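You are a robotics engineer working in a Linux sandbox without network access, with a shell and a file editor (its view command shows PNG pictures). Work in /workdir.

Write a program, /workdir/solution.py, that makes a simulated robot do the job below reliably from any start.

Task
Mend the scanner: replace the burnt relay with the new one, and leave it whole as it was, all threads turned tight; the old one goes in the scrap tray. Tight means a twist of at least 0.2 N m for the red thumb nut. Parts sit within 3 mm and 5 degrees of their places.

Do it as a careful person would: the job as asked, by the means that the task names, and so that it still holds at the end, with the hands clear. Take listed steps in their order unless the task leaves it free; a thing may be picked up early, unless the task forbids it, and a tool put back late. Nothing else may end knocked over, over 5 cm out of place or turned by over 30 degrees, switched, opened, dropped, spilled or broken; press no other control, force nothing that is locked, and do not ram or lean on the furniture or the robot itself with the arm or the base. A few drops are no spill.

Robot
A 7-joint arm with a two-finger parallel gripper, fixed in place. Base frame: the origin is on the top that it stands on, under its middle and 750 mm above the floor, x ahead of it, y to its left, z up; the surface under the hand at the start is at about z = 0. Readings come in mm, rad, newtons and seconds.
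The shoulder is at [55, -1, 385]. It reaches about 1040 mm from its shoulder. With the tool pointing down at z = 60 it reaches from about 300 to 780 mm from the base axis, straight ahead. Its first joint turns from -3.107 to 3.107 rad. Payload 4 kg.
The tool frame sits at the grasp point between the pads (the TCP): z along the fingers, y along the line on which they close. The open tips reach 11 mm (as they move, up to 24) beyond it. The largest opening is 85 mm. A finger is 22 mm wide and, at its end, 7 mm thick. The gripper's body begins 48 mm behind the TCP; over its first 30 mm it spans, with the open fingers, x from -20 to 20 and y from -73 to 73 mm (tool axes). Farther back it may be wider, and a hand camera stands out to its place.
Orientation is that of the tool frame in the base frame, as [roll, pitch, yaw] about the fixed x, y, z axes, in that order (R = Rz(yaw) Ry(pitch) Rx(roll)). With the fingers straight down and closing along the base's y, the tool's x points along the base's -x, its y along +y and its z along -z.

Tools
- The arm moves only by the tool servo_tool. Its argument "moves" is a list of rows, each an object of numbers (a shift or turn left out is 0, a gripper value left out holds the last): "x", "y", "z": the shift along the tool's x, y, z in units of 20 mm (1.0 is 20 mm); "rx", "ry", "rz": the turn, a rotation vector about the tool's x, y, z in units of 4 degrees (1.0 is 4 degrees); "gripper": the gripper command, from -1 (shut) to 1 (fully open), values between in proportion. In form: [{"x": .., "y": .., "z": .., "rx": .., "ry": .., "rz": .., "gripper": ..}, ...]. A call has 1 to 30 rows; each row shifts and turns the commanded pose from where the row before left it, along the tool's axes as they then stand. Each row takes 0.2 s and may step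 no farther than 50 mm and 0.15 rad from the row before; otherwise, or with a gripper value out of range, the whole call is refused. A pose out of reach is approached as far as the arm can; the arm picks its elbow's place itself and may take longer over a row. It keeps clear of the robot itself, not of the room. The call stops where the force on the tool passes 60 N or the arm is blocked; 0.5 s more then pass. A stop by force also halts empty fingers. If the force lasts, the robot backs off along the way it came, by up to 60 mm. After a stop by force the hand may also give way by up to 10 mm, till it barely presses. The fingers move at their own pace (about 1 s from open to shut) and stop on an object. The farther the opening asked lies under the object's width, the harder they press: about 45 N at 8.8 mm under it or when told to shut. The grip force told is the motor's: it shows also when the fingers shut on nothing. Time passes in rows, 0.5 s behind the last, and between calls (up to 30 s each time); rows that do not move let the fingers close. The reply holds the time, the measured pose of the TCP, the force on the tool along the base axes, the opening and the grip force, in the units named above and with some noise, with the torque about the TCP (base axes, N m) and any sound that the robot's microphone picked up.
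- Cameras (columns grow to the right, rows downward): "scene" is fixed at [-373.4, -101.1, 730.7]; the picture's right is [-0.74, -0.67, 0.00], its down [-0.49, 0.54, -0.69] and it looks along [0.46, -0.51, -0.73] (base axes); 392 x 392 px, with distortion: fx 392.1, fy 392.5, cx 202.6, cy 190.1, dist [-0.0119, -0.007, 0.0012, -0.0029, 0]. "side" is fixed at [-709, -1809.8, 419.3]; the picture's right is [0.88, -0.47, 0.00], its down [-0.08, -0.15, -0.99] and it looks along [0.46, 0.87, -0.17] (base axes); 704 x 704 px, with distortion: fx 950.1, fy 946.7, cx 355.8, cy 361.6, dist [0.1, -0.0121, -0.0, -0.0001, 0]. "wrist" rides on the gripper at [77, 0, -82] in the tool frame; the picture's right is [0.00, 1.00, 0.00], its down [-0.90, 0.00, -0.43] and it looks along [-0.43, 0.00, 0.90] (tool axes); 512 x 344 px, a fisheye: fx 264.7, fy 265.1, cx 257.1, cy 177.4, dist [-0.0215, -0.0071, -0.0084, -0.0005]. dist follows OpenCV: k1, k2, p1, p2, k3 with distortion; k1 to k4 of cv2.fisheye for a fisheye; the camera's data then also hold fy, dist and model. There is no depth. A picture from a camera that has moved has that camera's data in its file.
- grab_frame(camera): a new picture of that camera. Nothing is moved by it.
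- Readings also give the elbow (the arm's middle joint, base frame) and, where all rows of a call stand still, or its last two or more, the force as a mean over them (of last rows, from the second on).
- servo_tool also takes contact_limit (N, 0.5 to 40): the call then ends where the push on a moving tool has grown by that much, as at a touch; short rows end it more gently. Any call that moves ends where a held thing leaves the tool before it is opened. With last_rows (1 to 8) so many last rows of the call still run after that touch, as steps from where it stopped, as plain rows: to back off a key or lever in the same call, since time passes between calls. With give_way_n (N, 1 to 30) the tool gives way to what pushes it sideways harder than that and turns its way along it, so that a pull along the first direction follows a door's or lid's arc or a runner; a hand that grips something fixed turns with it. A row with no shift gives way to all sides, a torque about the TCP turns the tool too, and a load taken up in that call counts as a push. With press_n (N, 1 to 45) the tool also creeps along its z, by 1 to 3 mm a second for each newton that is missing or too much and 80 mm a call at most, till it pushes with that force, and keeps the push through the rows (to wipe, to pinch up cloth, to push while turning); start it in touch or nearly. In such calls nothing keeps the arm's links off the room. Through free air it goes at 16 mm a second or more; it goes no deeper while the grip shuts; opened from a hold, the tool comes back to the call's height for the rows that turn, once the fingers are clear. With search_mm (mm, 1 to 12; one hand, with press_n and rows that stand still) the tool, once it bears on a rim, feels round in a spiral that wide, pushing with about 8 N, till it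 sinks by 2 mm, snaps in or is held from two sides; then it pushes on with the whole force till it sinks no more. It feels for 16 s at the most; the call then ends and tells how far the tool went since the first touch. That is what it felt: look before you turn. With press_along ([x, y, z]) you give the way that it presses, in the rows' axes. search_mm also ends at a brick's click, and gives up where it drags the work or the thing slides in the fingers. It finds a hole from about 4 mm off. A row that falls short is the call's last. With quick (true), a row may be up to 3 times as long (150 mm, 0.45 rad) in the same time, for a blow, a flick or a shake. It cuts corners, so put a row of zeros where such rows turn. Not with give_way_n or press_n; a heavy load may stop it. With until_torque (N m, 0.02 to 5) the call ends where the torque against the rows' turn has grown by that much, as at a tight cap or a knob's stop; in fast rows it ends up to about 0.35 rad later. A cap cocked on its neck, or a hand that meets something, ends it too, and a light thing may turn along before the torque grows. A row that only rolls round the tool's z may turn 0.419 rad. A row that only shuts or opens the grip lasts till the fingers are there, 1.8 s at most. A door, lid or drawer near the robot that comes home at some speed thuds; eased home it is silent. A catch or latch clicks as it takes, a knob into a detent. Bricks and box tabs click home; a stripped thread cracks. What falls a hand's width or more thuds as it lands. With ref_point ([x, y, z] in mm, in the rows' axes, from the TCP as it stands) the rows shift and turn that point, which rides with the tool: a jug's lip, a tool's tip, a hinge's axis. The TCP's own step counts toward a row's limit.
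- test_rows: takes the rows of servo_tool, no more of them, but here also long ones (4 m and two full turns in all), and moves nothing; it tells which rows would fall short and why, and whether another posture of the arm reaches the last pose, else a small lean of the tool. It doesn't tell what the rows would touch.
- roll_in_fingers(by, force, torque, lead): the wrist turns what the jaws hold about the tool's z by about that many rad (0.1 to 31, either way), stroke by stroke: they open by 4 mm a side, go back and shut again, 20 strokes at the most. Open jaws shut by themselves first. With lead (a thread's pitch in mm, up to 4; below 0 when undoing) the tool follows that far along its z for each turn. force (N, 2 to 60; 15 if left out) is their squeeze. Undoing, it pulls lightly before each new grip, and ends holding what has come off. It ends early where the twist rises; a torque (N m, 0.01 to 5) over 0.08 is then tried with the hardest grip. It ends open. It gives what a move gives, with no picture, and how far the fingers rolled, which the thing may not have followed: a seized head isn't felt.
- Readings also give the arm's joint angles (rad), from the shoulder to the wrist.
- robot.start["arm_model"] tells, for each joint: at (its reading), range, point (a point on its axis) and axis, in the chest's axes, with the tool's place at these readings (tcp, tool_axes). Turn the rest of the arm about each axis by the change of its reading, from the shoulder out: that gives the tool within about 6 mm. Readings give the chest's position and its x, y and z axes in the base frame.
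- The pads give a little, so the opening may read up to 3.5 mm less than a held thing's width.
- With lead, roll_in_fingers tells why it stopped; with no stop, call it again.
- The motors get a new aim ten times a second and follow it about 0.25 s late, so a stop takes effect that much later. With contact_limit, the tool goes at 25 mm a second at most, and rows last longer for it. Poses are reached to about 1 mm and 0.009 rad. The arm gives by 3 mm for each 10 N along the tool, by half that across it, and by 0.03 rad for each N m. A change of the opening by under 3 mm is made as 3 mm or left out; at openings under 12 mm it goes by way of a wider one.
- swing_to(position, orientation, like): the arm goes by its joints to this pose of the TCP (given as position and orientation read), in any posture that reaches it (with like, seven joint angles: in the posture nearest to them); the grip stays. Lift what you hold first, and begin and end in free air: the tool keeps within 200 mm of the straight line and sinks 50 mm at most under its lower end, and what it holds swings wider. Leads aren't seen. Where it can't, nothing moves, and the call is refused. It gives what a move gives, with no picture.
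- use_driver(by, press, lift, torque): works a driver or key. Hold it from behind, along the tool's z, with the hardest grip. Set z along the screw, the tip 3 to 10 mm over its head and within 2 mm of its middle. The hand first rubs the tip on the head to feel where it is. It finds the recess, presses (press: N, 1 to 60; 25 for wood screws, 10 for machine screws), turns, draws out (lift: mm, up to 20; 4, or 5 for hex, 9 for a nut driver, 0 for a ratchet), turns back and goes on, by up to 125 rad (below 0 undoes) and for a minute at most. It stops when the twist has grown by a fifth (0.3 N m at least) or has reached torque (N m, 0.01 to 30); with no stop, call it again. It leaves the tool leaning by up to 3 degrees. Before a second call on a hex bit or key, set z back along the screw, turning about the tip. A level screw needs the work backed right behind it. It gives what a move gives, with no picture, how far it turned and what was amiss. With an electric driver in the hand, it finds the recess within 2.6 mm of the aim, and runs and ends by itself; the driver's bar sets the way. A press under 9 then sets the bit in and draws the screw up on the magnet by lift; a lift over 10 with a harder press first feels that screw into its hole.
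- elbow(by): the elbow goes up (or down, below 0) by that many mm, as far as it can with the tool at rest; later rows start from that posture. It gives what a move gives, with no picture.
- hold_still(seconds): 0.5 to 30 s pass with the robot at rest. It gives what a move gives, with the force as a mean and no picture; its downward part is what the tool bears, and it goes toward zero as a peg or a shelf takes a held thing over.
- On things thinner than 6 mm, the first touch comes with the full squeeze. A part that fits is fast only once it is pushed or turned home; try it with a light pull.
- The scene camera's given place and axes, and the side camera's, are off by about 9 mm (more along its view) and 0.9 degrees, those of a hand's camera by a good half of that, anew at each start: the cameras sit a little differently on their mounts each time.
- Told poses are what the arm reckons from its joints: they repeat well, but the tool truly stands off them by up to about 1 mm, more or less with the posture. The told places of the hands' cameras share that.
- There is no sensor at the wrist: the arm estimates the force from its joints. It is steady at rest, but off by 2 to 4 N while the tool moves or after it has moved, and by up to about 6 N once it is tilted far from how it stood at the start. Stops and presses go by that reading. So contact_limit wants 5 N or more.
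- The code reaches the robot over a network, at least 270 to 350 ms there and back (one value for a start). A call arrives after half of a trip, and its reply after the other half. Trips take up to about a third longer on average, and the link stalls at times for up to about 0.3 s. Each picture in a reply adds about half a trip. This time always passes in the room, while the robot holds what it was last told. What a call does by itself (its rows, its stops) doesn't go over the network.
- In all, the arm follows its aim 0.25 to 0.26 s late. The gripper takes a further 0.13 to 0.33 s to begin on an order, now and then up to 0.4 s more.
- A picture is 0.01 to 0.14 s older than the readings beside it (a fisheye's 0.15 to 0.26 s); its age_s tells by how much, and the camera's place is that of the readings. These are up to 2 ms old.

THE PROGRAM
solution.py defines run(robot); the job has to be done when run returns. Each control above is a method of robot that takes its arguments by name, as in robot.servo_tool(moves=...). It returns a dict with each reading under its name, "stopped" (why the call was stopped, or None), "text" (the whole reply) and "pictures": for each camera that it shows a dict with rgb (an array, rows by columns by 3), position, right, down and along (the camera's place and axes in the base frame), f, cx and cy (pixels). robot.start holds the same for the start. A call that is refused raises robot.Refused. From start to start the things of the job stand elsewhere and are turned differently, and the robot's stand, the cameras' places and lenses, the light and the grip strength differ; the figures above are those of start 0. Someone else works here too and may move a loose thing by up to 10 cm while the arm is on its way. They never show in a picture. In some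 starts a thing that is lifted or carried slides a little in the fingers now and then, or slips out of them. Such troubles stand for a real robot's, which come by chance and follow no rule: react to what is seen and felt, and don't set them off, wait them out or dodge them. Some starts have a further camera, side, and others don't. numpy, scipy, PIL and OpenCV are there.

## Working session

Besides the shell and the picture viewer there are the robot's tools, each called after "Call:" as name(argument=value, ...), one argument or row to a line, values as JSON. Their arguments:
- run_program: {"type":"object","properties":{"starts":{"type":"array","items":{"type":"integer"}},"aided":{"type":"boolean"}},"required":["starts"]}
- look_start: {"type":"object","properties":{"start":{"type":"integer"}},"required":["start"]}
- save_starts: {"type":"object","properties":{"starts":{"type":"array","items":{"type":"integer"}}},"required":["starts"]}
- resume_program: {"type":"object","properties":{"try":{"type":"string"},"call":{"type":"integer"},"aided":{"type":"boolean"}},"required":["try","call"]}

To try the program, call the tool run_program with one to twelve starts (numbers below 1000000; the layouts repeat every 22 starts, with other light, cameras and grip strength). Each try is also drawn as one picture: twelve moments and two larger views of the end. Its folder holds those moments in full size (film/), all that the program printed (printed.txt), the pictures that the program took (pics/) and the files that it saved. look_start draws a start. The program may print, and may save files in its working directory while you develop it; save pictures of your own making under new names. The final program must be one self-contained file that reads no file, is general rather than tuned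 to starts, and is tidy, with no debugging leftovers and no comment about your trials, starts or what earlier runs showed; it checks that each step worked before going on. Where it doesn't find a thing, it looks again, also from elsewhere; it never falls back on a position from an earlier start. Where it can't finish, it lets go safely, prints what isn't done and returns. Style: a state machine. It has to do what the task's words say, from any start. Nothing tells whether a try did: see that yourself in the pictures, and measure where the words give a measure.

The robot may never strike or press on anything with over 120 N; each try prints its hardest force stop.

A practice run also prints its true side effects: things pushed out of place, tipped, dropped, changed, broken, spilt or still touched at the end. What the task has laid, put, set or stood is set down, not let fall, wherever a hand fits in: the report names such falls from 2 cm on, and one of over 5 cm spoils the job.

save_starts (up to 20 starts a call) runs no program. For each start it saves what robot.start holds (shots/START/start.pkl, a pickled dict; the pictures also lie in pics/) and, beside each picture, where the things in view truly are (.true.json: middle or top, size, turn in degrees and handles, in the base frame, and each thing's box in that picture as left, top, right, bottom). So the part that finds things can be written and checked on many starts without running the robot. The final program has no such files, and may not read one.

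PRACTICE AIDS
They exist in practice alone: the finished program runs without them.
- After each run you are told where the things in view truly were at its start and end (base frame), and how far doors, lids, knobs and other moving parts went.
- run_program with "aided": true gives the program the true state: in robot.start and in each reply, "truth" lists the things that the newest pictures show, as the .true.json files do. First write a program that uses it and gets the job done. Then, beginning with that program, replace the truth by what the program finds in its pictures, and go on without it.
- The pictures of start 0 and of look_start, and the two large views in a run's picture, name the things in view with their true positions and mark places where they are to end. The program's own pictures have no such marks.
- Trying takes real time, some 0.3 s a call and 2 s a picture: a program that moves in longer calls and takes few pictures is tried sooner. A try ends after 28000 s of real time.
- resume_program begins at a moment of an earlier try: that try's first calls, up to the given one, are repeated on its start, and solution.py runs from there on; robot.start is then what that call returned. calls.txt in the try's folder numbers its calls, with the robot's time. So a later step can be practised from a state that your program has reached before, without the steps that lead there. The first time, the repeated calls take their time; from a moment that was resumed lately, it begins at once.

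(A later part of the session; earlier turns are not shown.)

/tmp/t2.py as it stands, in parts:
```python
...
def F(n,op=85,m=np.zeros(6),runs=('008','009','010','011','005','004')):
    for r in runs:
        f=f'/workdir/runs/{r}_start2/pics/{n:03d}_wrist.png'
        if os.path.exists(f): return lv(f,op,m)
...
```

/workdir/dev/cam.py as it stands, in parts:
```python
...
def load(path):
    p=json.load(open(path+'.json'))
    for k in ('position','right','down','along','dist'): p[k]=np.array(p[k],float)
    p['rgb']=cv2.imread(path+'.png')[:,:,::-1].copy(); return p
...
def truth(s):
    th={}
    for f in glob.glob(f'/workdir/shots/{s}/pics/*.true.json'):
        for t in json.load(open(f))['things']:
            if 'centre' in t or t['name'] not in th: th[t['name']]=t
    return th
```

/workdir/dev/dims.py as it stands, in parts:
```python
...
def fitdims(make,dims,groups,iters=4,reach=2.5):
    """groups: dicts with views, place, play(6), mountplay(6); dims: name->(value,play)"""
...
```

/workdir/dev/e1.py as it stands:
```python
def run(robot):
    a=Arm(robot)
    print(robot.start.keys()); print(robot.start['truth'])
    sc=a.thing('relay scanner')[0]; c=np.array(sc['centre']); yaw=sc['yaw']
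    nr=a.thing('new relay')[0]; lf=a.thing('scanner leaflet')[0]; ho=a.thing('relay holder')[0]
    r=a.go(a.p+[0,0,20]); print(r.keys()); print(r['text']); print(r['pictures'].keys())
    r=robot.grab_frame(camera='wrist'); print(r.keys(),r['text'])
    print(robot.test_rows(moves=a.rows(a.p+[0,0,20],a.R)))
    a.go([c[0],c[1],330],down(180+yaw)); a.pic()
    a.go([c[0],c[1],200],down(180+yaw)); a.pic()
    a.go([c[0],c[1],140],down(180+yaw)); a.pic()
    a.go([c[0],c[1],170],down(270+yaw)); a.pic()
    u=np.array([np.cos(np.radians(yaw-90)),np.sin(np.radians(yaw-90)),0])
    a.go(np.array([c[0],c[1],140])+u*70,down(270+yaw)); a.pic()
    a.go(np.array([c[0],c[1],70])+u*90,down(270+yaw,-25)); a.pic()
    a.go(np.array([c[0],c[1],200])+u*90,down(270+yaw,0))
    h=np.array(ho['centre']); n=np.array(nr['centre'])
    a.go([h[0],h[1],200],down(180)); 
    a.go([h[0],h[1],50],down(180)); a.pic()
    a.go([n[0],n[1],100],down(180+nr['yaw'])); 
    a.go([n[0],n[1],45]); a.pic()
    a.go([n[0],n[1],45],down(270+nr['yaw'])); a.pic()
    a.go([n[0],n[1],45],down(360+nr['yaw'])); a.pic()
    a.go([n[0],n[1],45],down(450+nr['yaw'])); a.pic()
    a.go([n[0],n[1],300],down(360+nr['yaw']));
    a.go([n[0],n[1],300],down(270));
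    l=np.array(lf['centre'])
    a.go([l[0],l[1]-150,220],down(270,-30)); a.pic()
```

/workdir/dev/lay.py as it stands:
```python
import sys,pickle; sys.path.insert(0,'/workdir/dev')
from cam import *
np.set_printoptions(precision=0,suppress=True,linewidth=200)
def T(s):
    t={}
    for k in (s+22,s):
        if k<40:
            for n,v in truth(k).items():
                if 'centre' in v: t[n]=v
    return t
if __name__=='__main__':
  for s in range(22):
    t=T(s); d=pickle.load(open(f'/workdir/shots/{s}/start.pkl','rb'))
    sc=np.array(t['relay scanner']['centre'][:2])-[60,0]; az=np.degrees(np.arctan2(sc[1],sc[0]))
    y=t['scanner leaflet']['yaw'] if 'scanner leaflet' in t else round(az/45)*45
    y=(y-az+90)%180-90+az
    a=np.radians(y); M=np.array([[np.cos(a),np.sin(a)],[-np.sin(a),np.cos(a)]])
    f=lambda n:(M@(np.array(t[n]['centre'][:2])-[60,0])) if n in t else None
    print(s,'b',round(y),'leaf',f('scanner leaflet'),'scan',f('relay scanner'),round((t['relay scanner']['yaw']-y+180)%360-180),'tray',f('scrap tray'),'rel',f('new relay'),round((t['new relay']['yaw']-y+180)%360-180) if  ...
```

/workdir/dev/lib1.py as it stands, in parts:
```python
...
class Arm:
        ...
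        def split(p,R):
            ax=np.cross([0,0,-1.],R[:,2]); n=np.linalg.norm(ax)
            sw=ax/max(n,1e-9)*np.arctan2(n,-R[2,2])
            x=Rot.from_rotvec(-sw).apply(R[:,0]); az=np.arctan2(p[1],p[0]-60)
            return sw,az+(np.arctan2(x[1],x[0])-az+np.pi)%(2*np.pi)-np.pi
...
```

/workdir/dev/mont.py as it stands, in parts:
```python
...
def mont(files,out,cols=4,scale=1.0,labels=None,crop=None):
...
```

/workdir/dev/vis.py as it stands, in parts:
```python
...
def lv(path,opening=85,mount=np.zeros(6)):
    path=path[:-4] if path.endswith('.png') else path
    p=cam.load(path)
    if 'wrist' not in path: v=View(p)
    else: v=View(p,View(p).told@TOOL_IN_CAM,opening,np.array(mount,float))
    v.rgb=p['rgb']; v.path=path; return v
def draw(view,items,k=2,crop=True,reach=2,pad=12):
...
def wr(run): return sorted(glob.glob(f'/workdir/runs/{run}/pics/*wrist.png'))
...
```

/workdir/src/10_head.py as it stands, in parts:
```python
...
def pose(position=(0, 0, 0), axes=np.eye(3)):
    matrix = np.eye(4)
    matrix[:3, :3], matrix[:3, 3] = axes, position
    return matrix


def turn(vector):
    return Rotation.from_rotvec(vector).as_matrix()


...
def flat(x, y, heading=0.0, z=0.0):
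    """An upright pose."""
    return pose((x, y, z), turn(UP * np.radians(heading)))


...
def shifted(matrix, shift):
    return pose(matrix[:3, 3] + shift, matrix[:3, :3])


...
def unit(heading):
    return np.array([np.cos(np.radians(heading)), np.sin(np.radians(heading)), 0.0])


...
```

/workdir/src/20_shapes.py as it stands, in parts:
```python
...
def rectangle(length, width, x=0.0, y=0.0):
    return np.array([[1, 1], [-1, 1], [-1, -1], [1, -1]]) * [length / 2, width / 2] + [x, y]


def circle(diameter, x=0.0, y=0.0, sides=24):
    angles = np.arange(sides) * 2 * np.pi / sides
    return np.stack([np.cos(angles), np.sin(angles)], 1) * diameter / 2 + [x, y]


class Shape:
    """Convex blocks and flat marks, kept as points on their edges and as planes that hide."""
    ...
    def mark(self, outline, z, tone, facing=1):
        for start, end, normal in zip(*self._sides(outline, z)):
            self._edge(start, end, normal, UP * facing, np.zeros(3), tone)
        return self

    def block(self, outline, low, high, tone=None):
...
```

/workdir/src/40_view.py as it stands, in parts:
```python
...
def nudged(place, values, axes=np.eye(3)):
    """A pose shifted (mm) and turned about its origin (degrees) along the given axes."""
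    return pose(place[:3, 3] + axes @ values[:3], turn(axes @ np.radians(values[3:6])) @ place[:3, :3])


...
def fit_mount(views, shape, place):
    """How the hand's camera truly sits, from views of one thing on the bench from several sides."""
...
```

View /tmp/a.png

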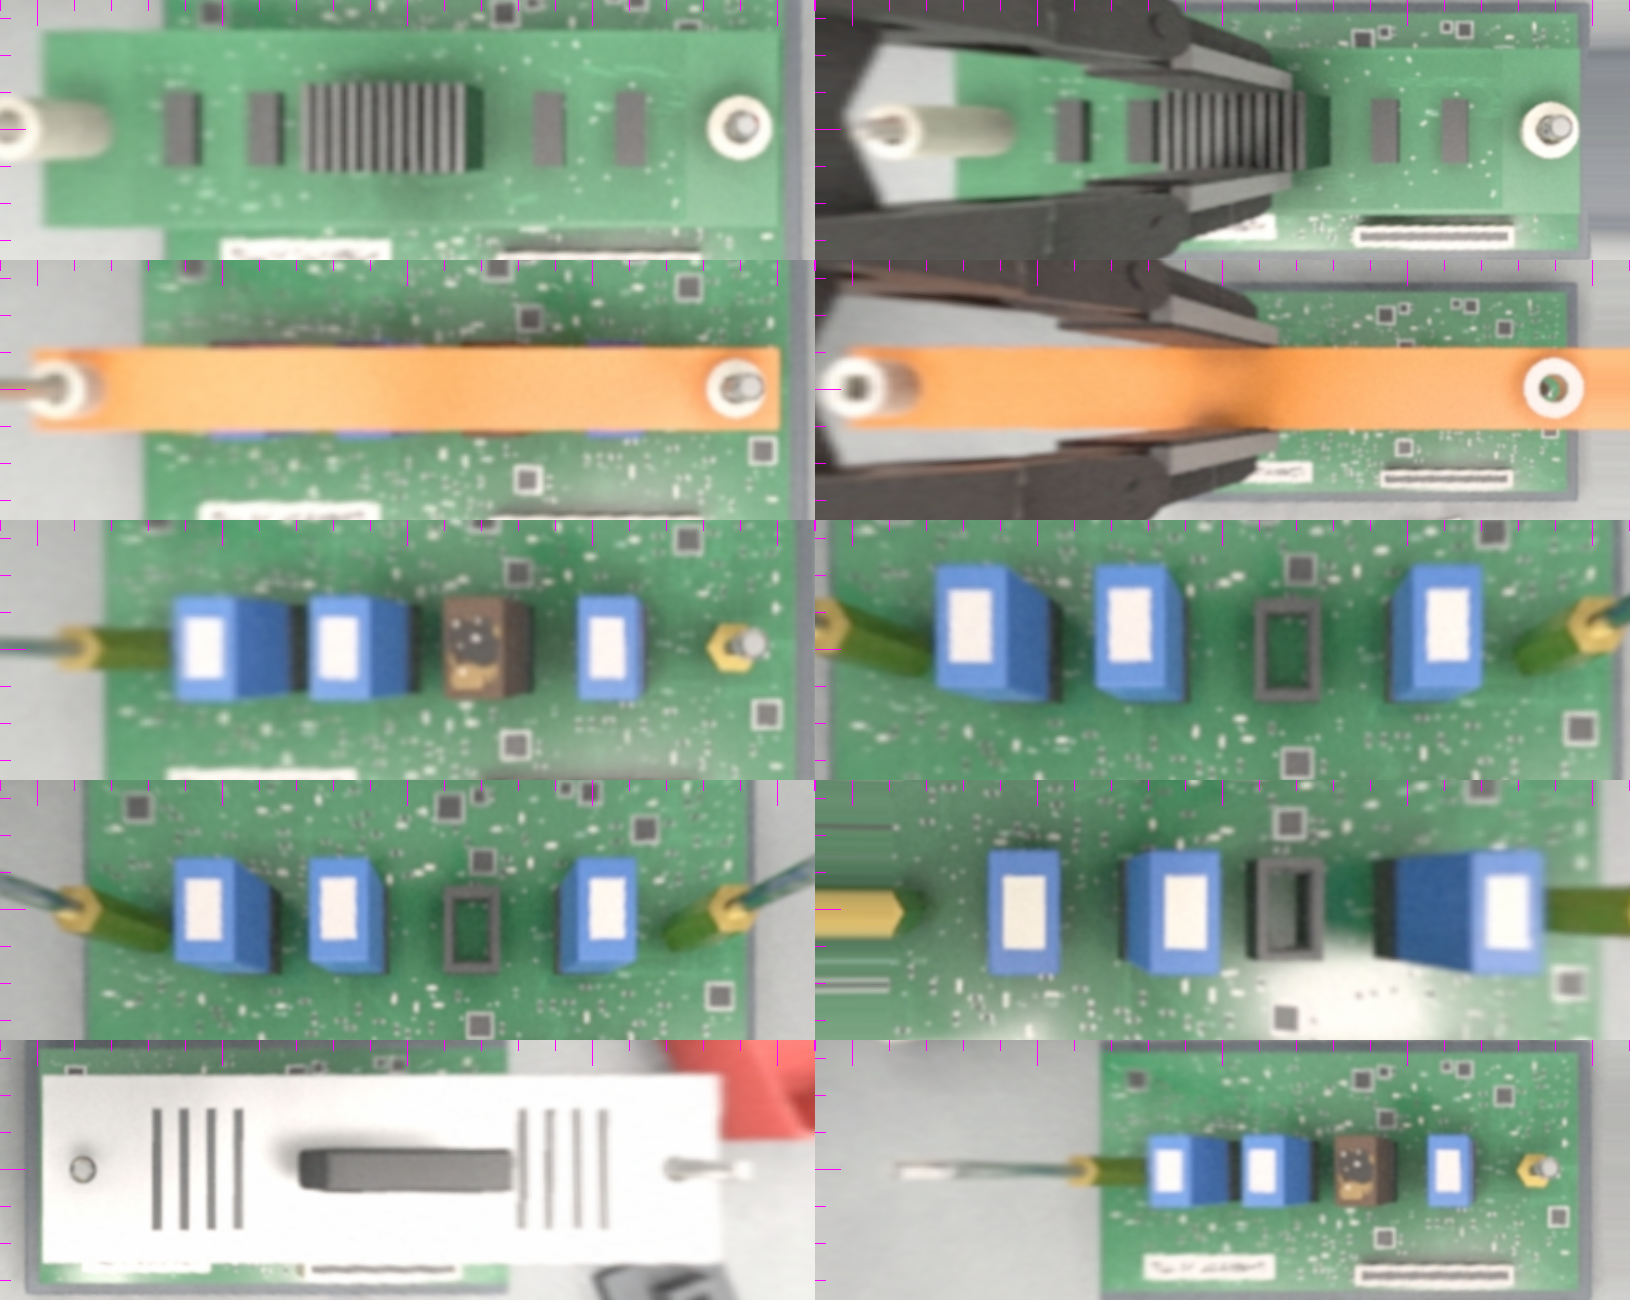

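View /tmp/b.png

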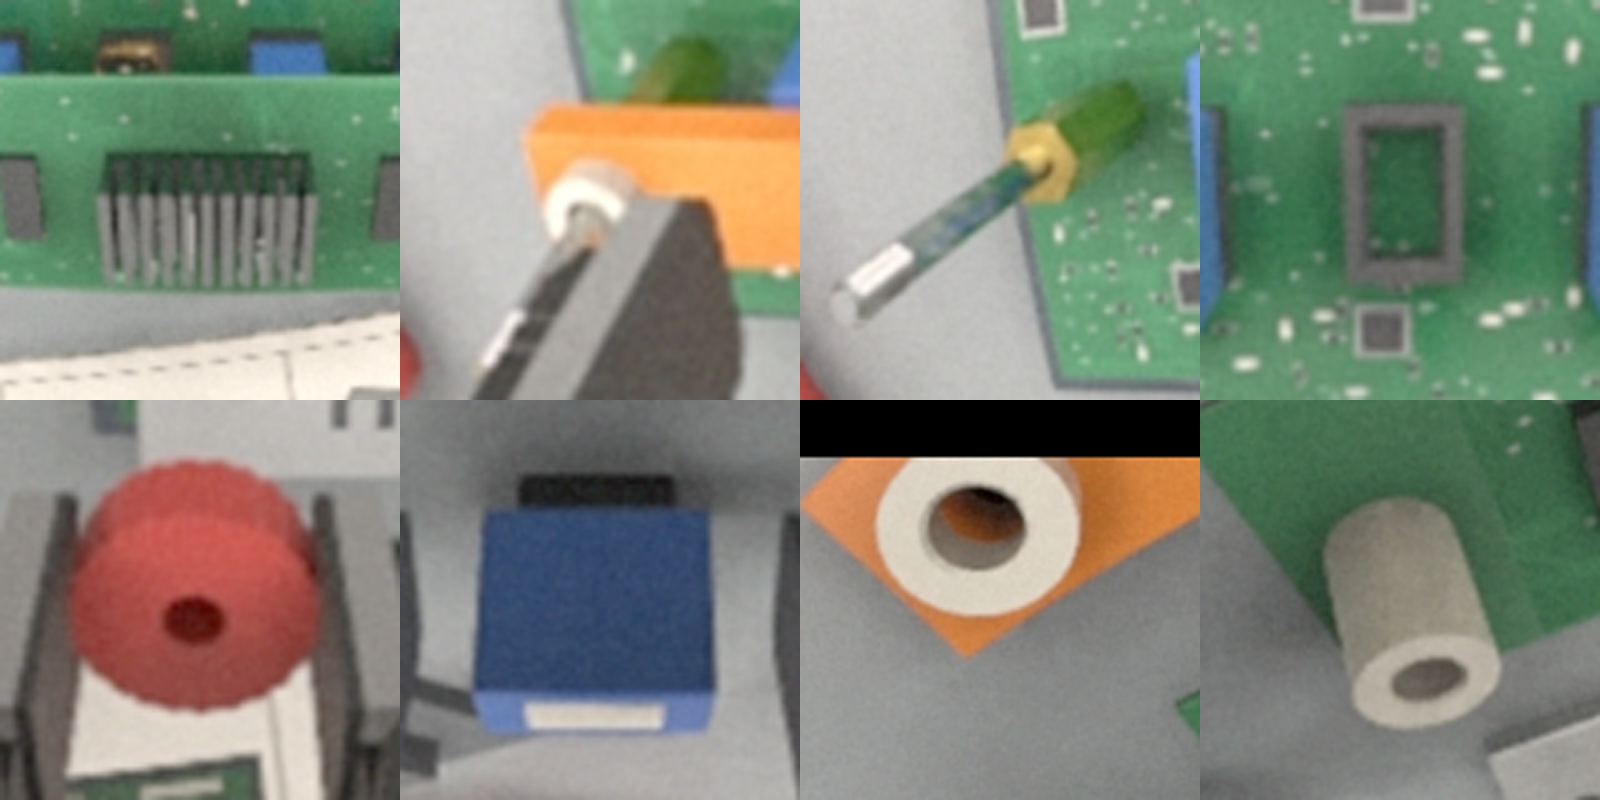

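```bash
cd /workdir; cat > /tmp/t3.py <<'E'
__name__='x'
exec(open('/tmp/t2.py').read())
def relay(d,plug=True):
    s=Shape(2.3).block(rectangle(d['rx'],d['ry']),d['rz0'],d['rz1'],BLUE).mark(rectangle(d['lx'],d['ly']),d['lz'],WHITE_ON_BLUE)
    return s.block(rectangle(d['px'],d['py']),d['pz0'],7,DARK if plug else None)
def make(d):
    base=Shape(4.3).mark(rectangle(220,110),22.6,GREEN)
    for x in (-88,88): base.block(circle(13,x,0,6),23,55).block(circle(6,x,0,8),55,107)
    def rel(s,xs):
        for x in xs: s.add(relay(d,False),flat(x,0,0,d['rz'])); s.block(rectangle(17,27,x),22,30)
        return s
    op=rel(Shape().add(base),(-54,-18,54)).block(rectangle(16,28,18),23,54)
    em=rel(Shape().add(base),(-54,-18,54)).add(Shape(2.3).block(rectangle(d['sx'],d['sy'],18),22.6,d['sz'],-GREEN).mark(rectangle(d['ix'],d['iy'],18),d['sz'],GREEN))
    bar=Shape(4.3).block(rectangle(d['bl'],d['bw']),0,d['bz'],ORANGE)
    for x in (-88,88): bar.block(circle(d['cd'],x),d['bz'],d['cz'],WHITE_ON_ORANGE).mark(circle(d['ch'],x,0,12),d['cz'],DARK)
    dr=Shape(4.3).block(rectangle(d['dl'],d['dw']),0,d['dz'],GREEN).block(rectangle(d['kx'],d['ky']),d['dz'],d['kz'],-GREEN)
    for s in (-1,1):
        dr.block(circle(d['ed'],s*88),d['dz'],d['ez'],LIGHT).mark(circle(d['eh'],s*88,0,12),d['ez'],DARK)
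        for x in (d['c1'],d['c2']): dr.block(rectangle(d['cx'],d['cy'],s*x),d['dz'],d['chz'],-GREEN)
    shd=Shape(4.3).block(rectangle(200,56),0,d['shz']).mark(rectangle(200,56),d['shz'],LIGHT).block(rectangle(49,11.6),4,19.5,DARK)
    for s in (-1,1):
        shd.mark(circle(d['hh'],s*88,0,12),d['shz'],DARK)
        for k in range(4): shd.mark(rectangle(2.8,35.7,s*(42+k*8)),d['shz']+.6,DARK)
    nut=Shape(2.3).block(circle(d['nd']),d['n0'],d['n1'],RED).mark(circle(d['nh'],0,0,10),d['n1'],-RED)
    tr=Shape(4.3).block(rectangle(d['tl'],d['tw']),d['t0'],d['t1'],RED)
    return dict(op=op,em=em,bar=bar,dr=dr,rel=relay(d),nut=nut,shd=shd,tr=tr)
dims=dict(rx=(16,1),ry=(28,1),rz0=(7,1),rz1=(31,.05),lx=(10,1),ly=(17,1),lz=(31.3,.5),px=(10,1),py=(20,1),pz0=(0,.5),rz=(23,1),sx=(17,1),sy=(27,1),sz=(30,1),ix=(11,1),iy=(21,1),
 bl=(200,1),bw=(22,1),bz=(10,1),cd=(15,1),cz=(16,1),ch=(8,1),dl=(200,1),dw=(54,1),dz=(3,1),kx=(40,1),ky=(21,1),kz=(19,2),ed=(15,1),ez=(20,1),eh=(8,1),c1=(37,1),c2=(59,1),cx=(8,1),cy=(20,1),chz=(6,1),shz=(4,1),hh=(8,1),nd=(25.6,1),n0=(5.5,2),n1=(16.5,.1),nh=(6,1),tl=(110,1),tw=(100,1),t0=(0,1),t1=(30,1))
S=make({k:v[0] for k,v in dims.items()})
G=[]
def grp(key,vs,place,play=(9,9,0,0,0,9)):
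    V=[F(n,o,m) for n,o in vs]; Q,q=fit(V,S[key],place,play,reaches=(9,6,4,3,2,2)); print(key,vs,vec(Q),round(q,2))
    G.append(dict(key=key,views=V,place=Q,play=play,mountplay=[0]*6)); return Q
grp('op',[(146,85),(149,42)],P); grp('em',[(170,85),(175,85),(178,85)],P)
grp('bar',[(130,85),(132,85),(136,22)],shifted(P,UP*55)); grp('bar',[(233,22),(178,85),(180,85),(182,50)],flat(537.5,88.6,45))
grp('dr',[(108,85),(110,85),(120,22)],shifted(P,UP*71)); grp('dr',[(249,22),(178,85),(180,85),(208,45),(212,28)],flat(488.2,123.4,45))
grp('shd',[(110,85),(113,85),(178,85),(180,85)],flat(427.9,169.8,45))
ly=lambda x,y,h:flat(x,y,h,8)@pose((0,0,0),turn([0,-np.pi/2,0]))@flat(0,0,0,-15.5)
grp('rel',[(182,50),(185,50),(180,85)],ly(602,211,76))
s=np.array([60,0,0])+unit(45)*530+unit(135)*-200-unit(-80)*14.7
grp('rel',[(204,45),(206,45),(208,45)],flat(s[0],s[1],-80))
for n in (49,53,78):
    v=F(n,26,m); grp('nut',[(n,26)],v.tool@pose((0,0,25),np.diag([1,-1,-1.])),(3,3,3,0,0,0))
grp('tr',[(78,26),(110,85)],flat(569,505,cam.truth(24).get('scrap tray',{}).get('yaw',50) if 0 else 52))
d=fitdims(make,dims,G)
S=make(d); ims=[]
for g in G:
    print(g['key'],g['v'][[0,1,2,5,12]],round(g['rms'],2))
    ims.append(draw(g['views'][0],[(S[g['key']],nudged(g['place'],g['v']))],k=2 if g['key'] not in ('nut','rel') else 4))
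mont(ims,'/tmp/a.png',5)
E
python3 /tmp/t3.py
```

```text
[ 2.06  3.16 -2.82 -0.69 -0.42 -0.03] [394.53 294.39   0.     0.     0.    33.58] 0.8230421653848943
op [(146, 85), (149, 42)] [393.95 294.54   0.     0.     0.    33.63] 0.78
em [(170, 85), (175, 85), (178, 85)] [394.24 294.4    0.     0.     0.    33.65] 0.71
bar [(130, 85), (132, 85), (136, 22)] [394.47 294.84  55.     0.     0.    33.55] 0.84
bar [(233, 22), (178, 85), (180, 85), (182, 50)] [536.54  87.58   0.     0.     0.    45.19] 0.79
dr [(108, 85), (110, 85), (120, 22)] [394.65 294.55  71.     0.     0.    33.56] 0.59
dr [(249, 22), (178, 85), (180, 85), (208, 45), (212, 28)] [487.11 123.11   0.     0.     0.    45.02] 0.71
shd [(110, 85), (113, 85), (178, 85), (180, 85)] [426.36 168.8    0.     0.     0.    45.3 ] 0.82
rel [(182, 50), (185, 50), (180, 85)] [604.41 226.64   8.    75.81 -90.     0.  ] 0.73
rel [(204, 45), (206, 45), (208, 45)] [573.46 248.71   0.     0.     0.   -80.23] 0.68
nut [(49, 26)] [ 320.84  245.22  126.59   -0.04   -0.04 -149.06] 0.9
nut [(53, 26)] [321.08 245.71 148.     0.17  -0.02 -56.18] 0.92
nut [(78, 26)] [469.96 342.59 158.06  -0.05   0.19 -56.58] 0.89
tr [(78, 26), (110, 85)] [569.26 506.75   0.     0.     0.    60.37] 0.74
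{'rx': (15.6, 0.06), 'ry': (27.49, 0.05), 'rz0': (7.23, 0.12), 'rz1': (31.03, 0.05), 'lx': (9.32, 0.07), 'ly': (16.16, 0.07), 'lz': (31.09, 0.09), 'px': (9.87, 0.62), 'py': (19.7, 0.21), 'pz0': (0.44, 0.19), 'rz': (24.24, 0.08), 'sx': (17.3, 0.15), 'sy': (26.79, 0.2), 'sz': (31.64, 0.27), 'ix': (10.47, 0.24), 'iy': (20.38, 0.42), 'bl': (200.94, 0.26), 'bw': (22.33, 0.1), 'bz': (10.04, 0.15), 'cd': (15.29, 0.12), 'cz': (16.59, 0.15), 'ch': (8.19, 0.15), 'dl': (200.14, 0.16), 'dw': (53.69, 0.11), 'dz': (1.68, 0.13), 'kx': (39.97, 0.29), 'ky': (21.62, 0.17), 'kz': (17.03, 0.28), 'ed': (15.23, 0.1), 'ez': (20.42, 0.14), 'eh': (7.55, 0.13), 'c1': (37.91, 0.08), 'c2': (60.03, 0.08), 'cx': (7.29, 0.17), 'cy': (19.62, 0.12), 'chz': (5.43, 0.15), 'shz': (4.21, 0.07), 'hh': (7.14, 0.18), 'nd': (25.67, 0.41), 'n0': (5.6, 0.38), 'n1': (16.5, 0.1), 'nh': (6.48, 0.23), 'tl': (109.27, 0.72), 'tw': (100.69, 0.5), 't0': (0.57, 0.54), 't1': (28.64, 0.67)}
op [ 0.02 -0.09  0.   -0.02  0.27] 0.28
em [-0.01 -0.11  0.    0.01  0.13] 0.31
bar [-0.06 -0.06  0.    0.01 -0.03] 0.28
bar [ 0.04 -0.02  0.   -0.   -0.49] 0.36
dr [-0.11  0.01  0.   -0.03  0.12] 0.34
dr [-0.15 -0.02  0.   -0.02 -0.04] 0.32
shd [ 0.09 -0.03  0.    0.02  0.19] 0.34
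rel [-0.06  0.19  0.    0.4   0.11] 0.36
rel [ 0.05 -0.16  0.   -0.02  0.27] 0.31
nut [-0.12 -0.09  0.1   0.    0.02] 0.19
nut [ 0.05 -0.04  0.04  0.    0.05] 0.13
nut [ 0.06 -0.01  0.09  0.   -0.02] 0.18
tr [-0.61 -0.59  0.    0.   -0.22] 0.22/tmp/t3.py:39: UserWarning: Gimbal lock detected. Setting third angle to zero since it is not possible to uniquely determine all angles.
  grp('rel',[(182,50),(185,50),(180,85)],ly(602,211,76))
```

View /tmp/a.png

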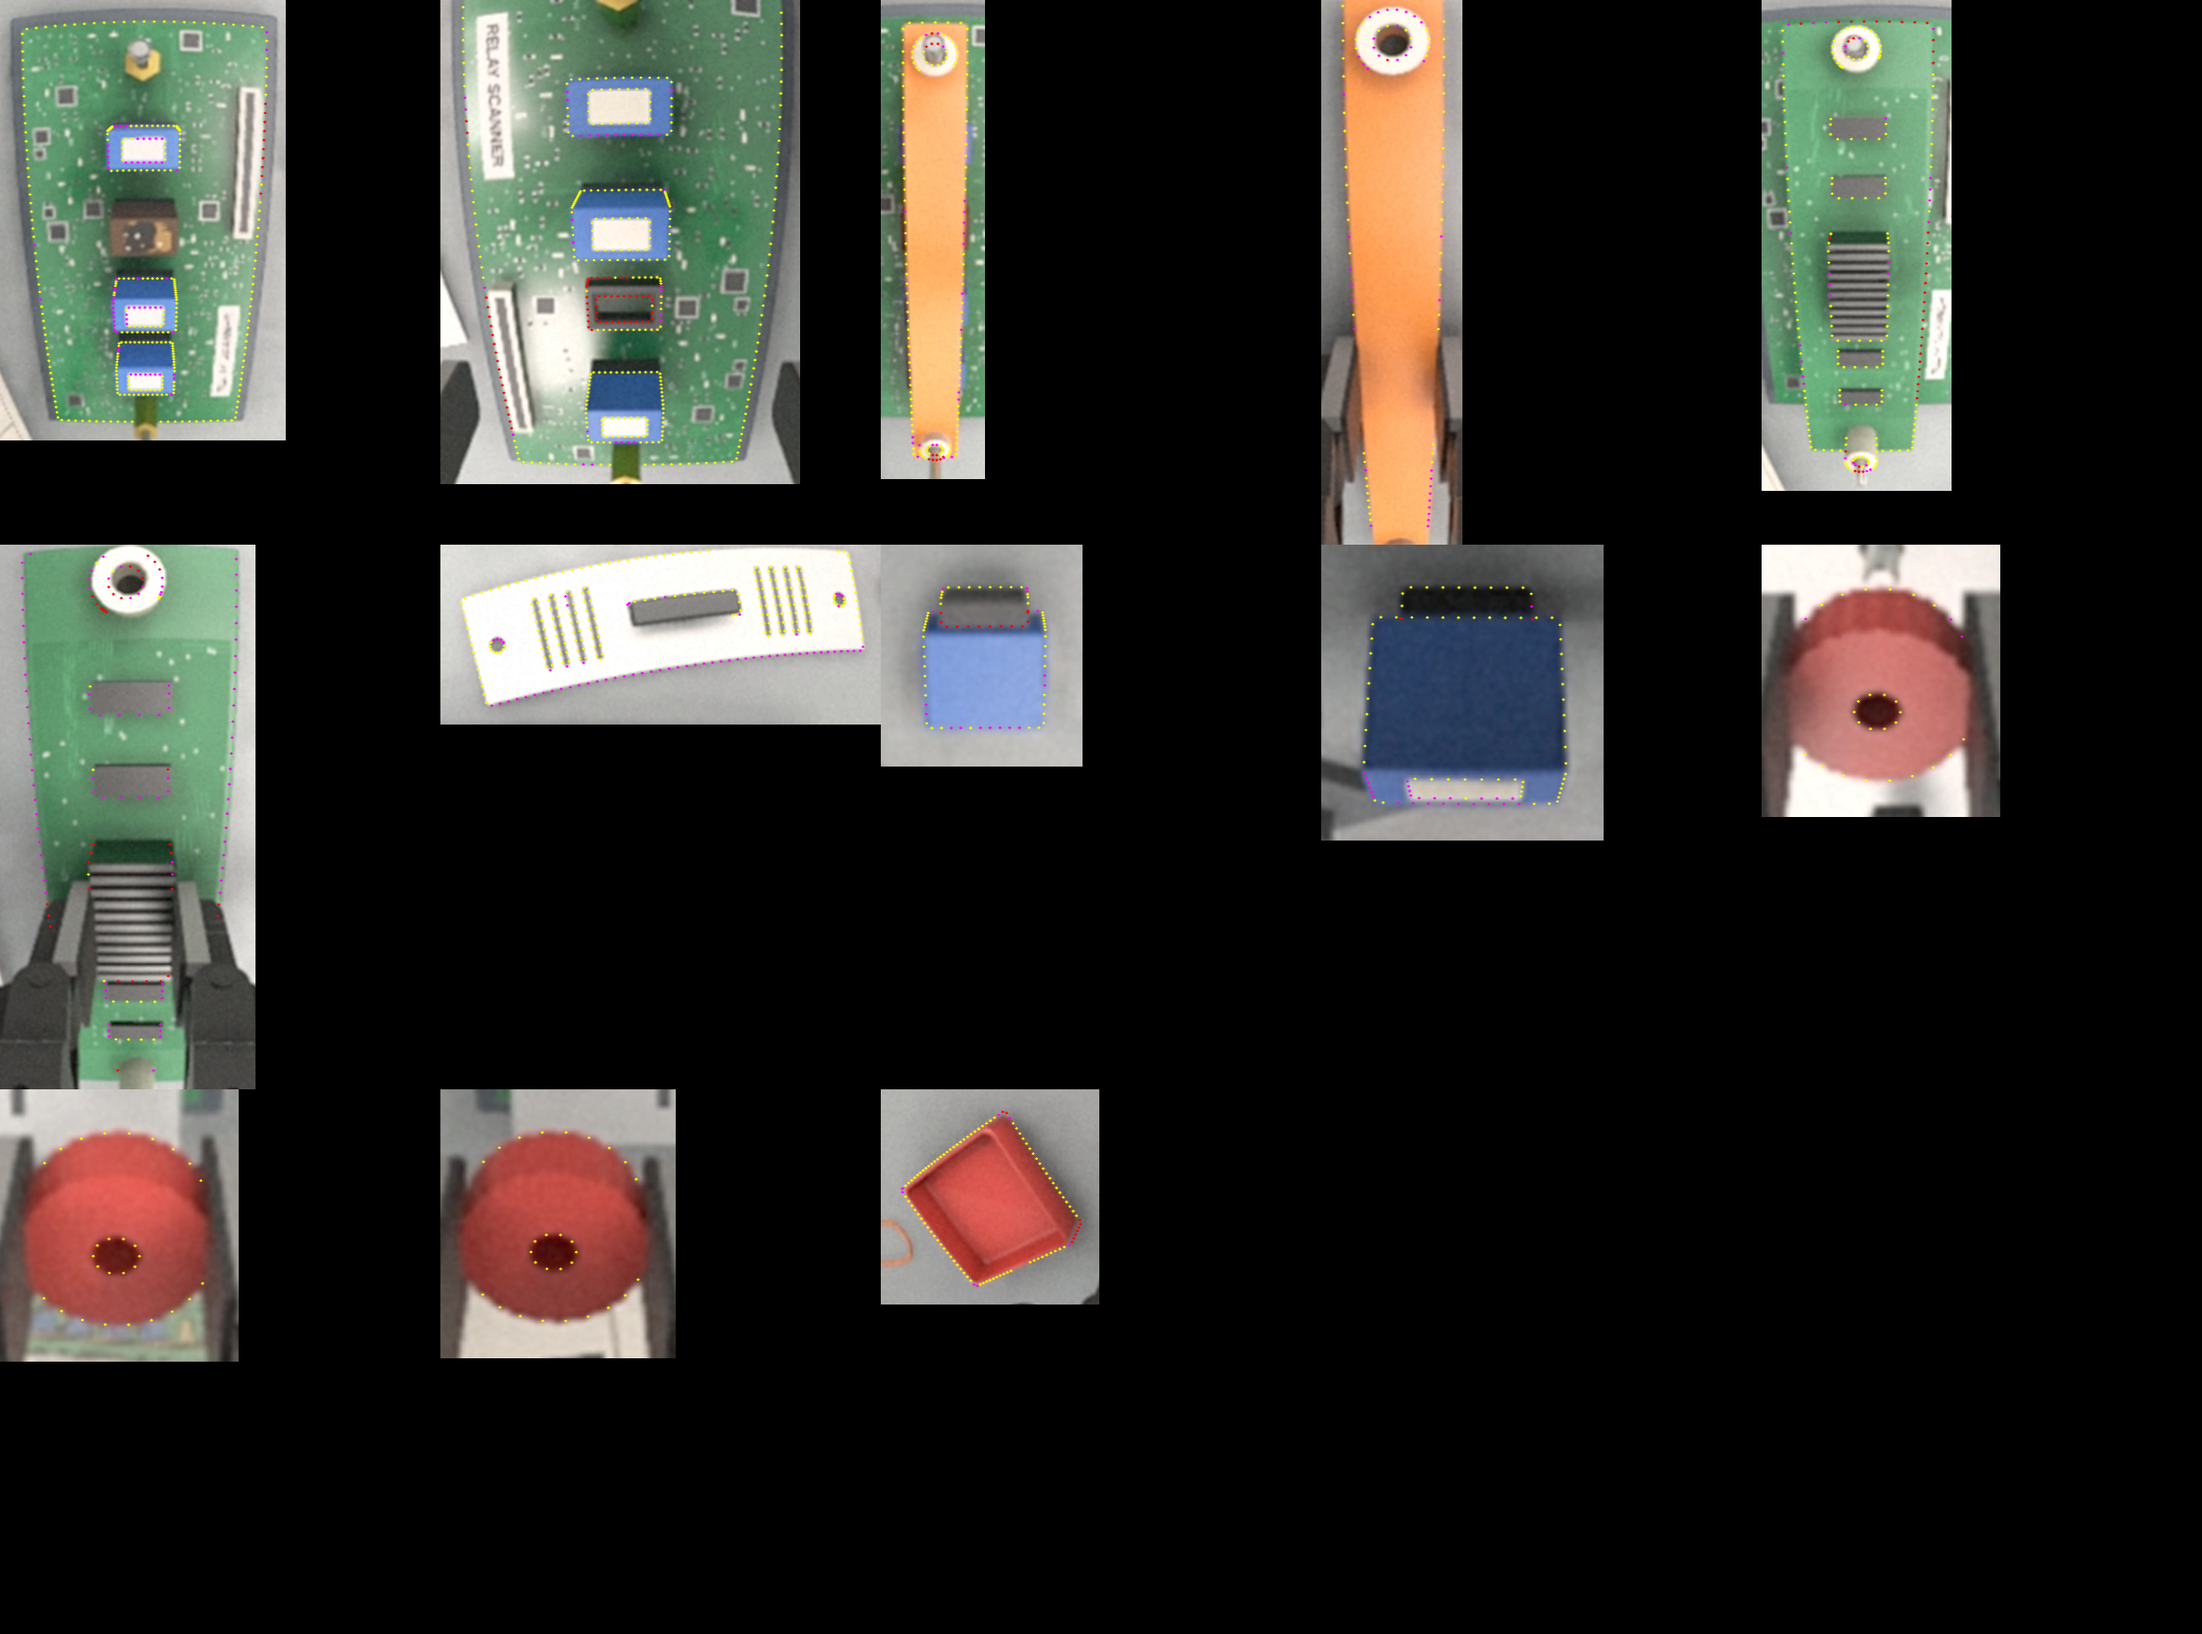

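```bash
cd /workdir; cat > /tmp/t4.py <<'E'
exec(open('/workdir/dev/dims.py').read())
exec(open('/workdir/dev/lay.py').read().split("if __name__")[0].replace('from cam import *','from cam import truth'))
def closed():
  sh=Shape(4.3)
  for x in (-88,88): sh.block(circle(25.6,x),100.8,111.6,RED)
  sh.block(rectangle(200,56),91,95).mark(rectangle(200,56),95,LIGHT).block(rectangle(49,11.5),95,110.5,DARK).block(rectangle(220,110),21,22).mark(rectangle(220,110),22.6,GREEN).block(rectangle(200,54),71,73)
  for s in (-1,1):
    for k in range(4): sh.mark(rectangle(2.8,35.7,s*(42+k*8)),95.6,DARK)
  return sh
CAL={}
for s in (0,1,3,4,5,6,8,9,11,15,16,21):
  seen=json.load(open(f'runs/013_start{s}/seen.json')); sc=seen['relay scanner']; P=flat(*sc['centre'][:2],sc['yaw'])
  V=[lv(f) for f in wr(f'013_start{s}')]
  m,P2,q=fit_mount(V[3:7],closed(),P)
  for v in V: v.mount=m
  m,P2,q=fit_mount(V[1:7],closed(),P2); CAL[s]=(m,P2,seen)
pickle.dump(CAL,open('/workdir/dev/cal13.pkl','wb'))
CREAM=np.array([1.0,0.3,-1.0])
def make(d):
  b=closed().block(rectangle(d['bl'],d['bw']),d['b0'],d['b1'],DARK)
  h=Shape(4.3).block(rectangle(d['hl'],d['hw']),0,d['hz'],DARK).block(rectangle(d['sx'],d['sy']),d['hz'],d['sz']).mark(rectangle(d['ix'],d['iy']),d['sz'],DARK)
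  l=Shape().add(Shape(20.3).mark(rectangle(d['ll'],d['lw'],0,d['lw']/2),0,CREAM),pose((0,d['ly'],d['lz']),turn([np.radians(d['la']),0,0])))
  t=Shape(4.3).block(rectangle(d['tl'],d['tw']),d['t0'],d['t1'],RED)
  return dict(b=b,h=h,l=l,t=t)
dims=dict(bl=(236,1),bw=(126,1),b0=(4,4),b1=(17,4),hl=(60,1),hw=(60,1),hz=(5,2),sx=(20,1),sy=(30,1),sz=(15,1),ix=(11,2),iy=(21,2),ll=(420,3),lw=(305,20),ly=(-96.5,3),lz=(2,3),la=(60,5),tl=(110,1),tw=(100,1),t0=(1,2),t1=(29,2))
S=make({k:v[0] for k,v in dims.items()}); G=[]
for s,(m,P,seen) in CAL.items():
  V=[lv(f,85,m) for f in wr(f'013_start{s}')]
  G.append(dict(key='b',views=V[1:7],place=P,play=[1,1,0,0,0,1],mountplay=[0]*6))
  for key,name,vs in (('h','relay holder',[2,7,8,9]),('l','scanner leaflet',[0,1,2,3,4,5,6,9]),('t','scrap tray',[2,9])):
    if name in seen:
      t=seen[name]; G.append(dict(key=key,views=[V[i] for i in vs],place=flat(*t['centre'][:2],t['yaw']),play=[1,1,0,0,0,1],mountplay=[0]*6))
fitdims(make,dims,[g for g in G if g['key']=='l'],reach=14,iters=3)
d=fitdims(make,dims,G,iters=5,reach=5); S=make(d)
ims=[draw(g['views'][1],[(S[g['key']],nudged(g['place'],g['v']))],k=1 if g['key'] in 'lb' else 3) for g in G[:12]]
mont(ims,'/tmp/a.png',4)
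E
python3 /tmp/t4.py
```

```text
{'bl': (236.0, 1.0), 'bw': (126.0, 1.0), 'b0': (4.0, 4.0), 'b1': (17.0, 4.0), 'hl': (60.0, 1.0), 'hw': (60.0, 1.0), 'hz': (5.0, 2.0), 'sx': (20.0, 1.0), 'sy': (30.0, 1.0), 'sz': (15.0, 1.0), 'ix': (11.0, 2.0), 'iy': (21.0, 2.0), 'll': (420.39, 0.21), 'lw': (304.45, 0.76), 'ly': (-96.22, 0.31), 'lz': (5.51, 0.13), 'la': (60.04, 0.07), 'tl': (110.0, 1.0), 'tw': (100.0, 1.0), 't0': (1.0, 2.0), 't1': (29.0, 2.0)}
{'bl': (236.01, 0.06), 'bw': (125.93, 0.03), 'b0': (5.49, 0.16), 'b1': (14.4, 0.07), 'hl': (59.79, 0.1), 'hw': (59.54, 0.11), 'hz': (6.57, 0.08), 'sx': (20.0, 1.0), 'sy': (30.0, 1.0), 'sz': (15.68, 0.09), 'ix': (11.26, 0.11), 'iy': (21.19, 0.15), 'll': (420.23, 0.2), 'lw': (306.09, 0.89), 'ly': (-96.23, 0.31), 'lz': (5.62, 0.13), 'la': (60.11, 0.06), 'tl': (109.73, 0.13), 'tw': (99.72, 0.13), 't0': (10.1, 0.36), 't1': (29.83, 0.13)}
```

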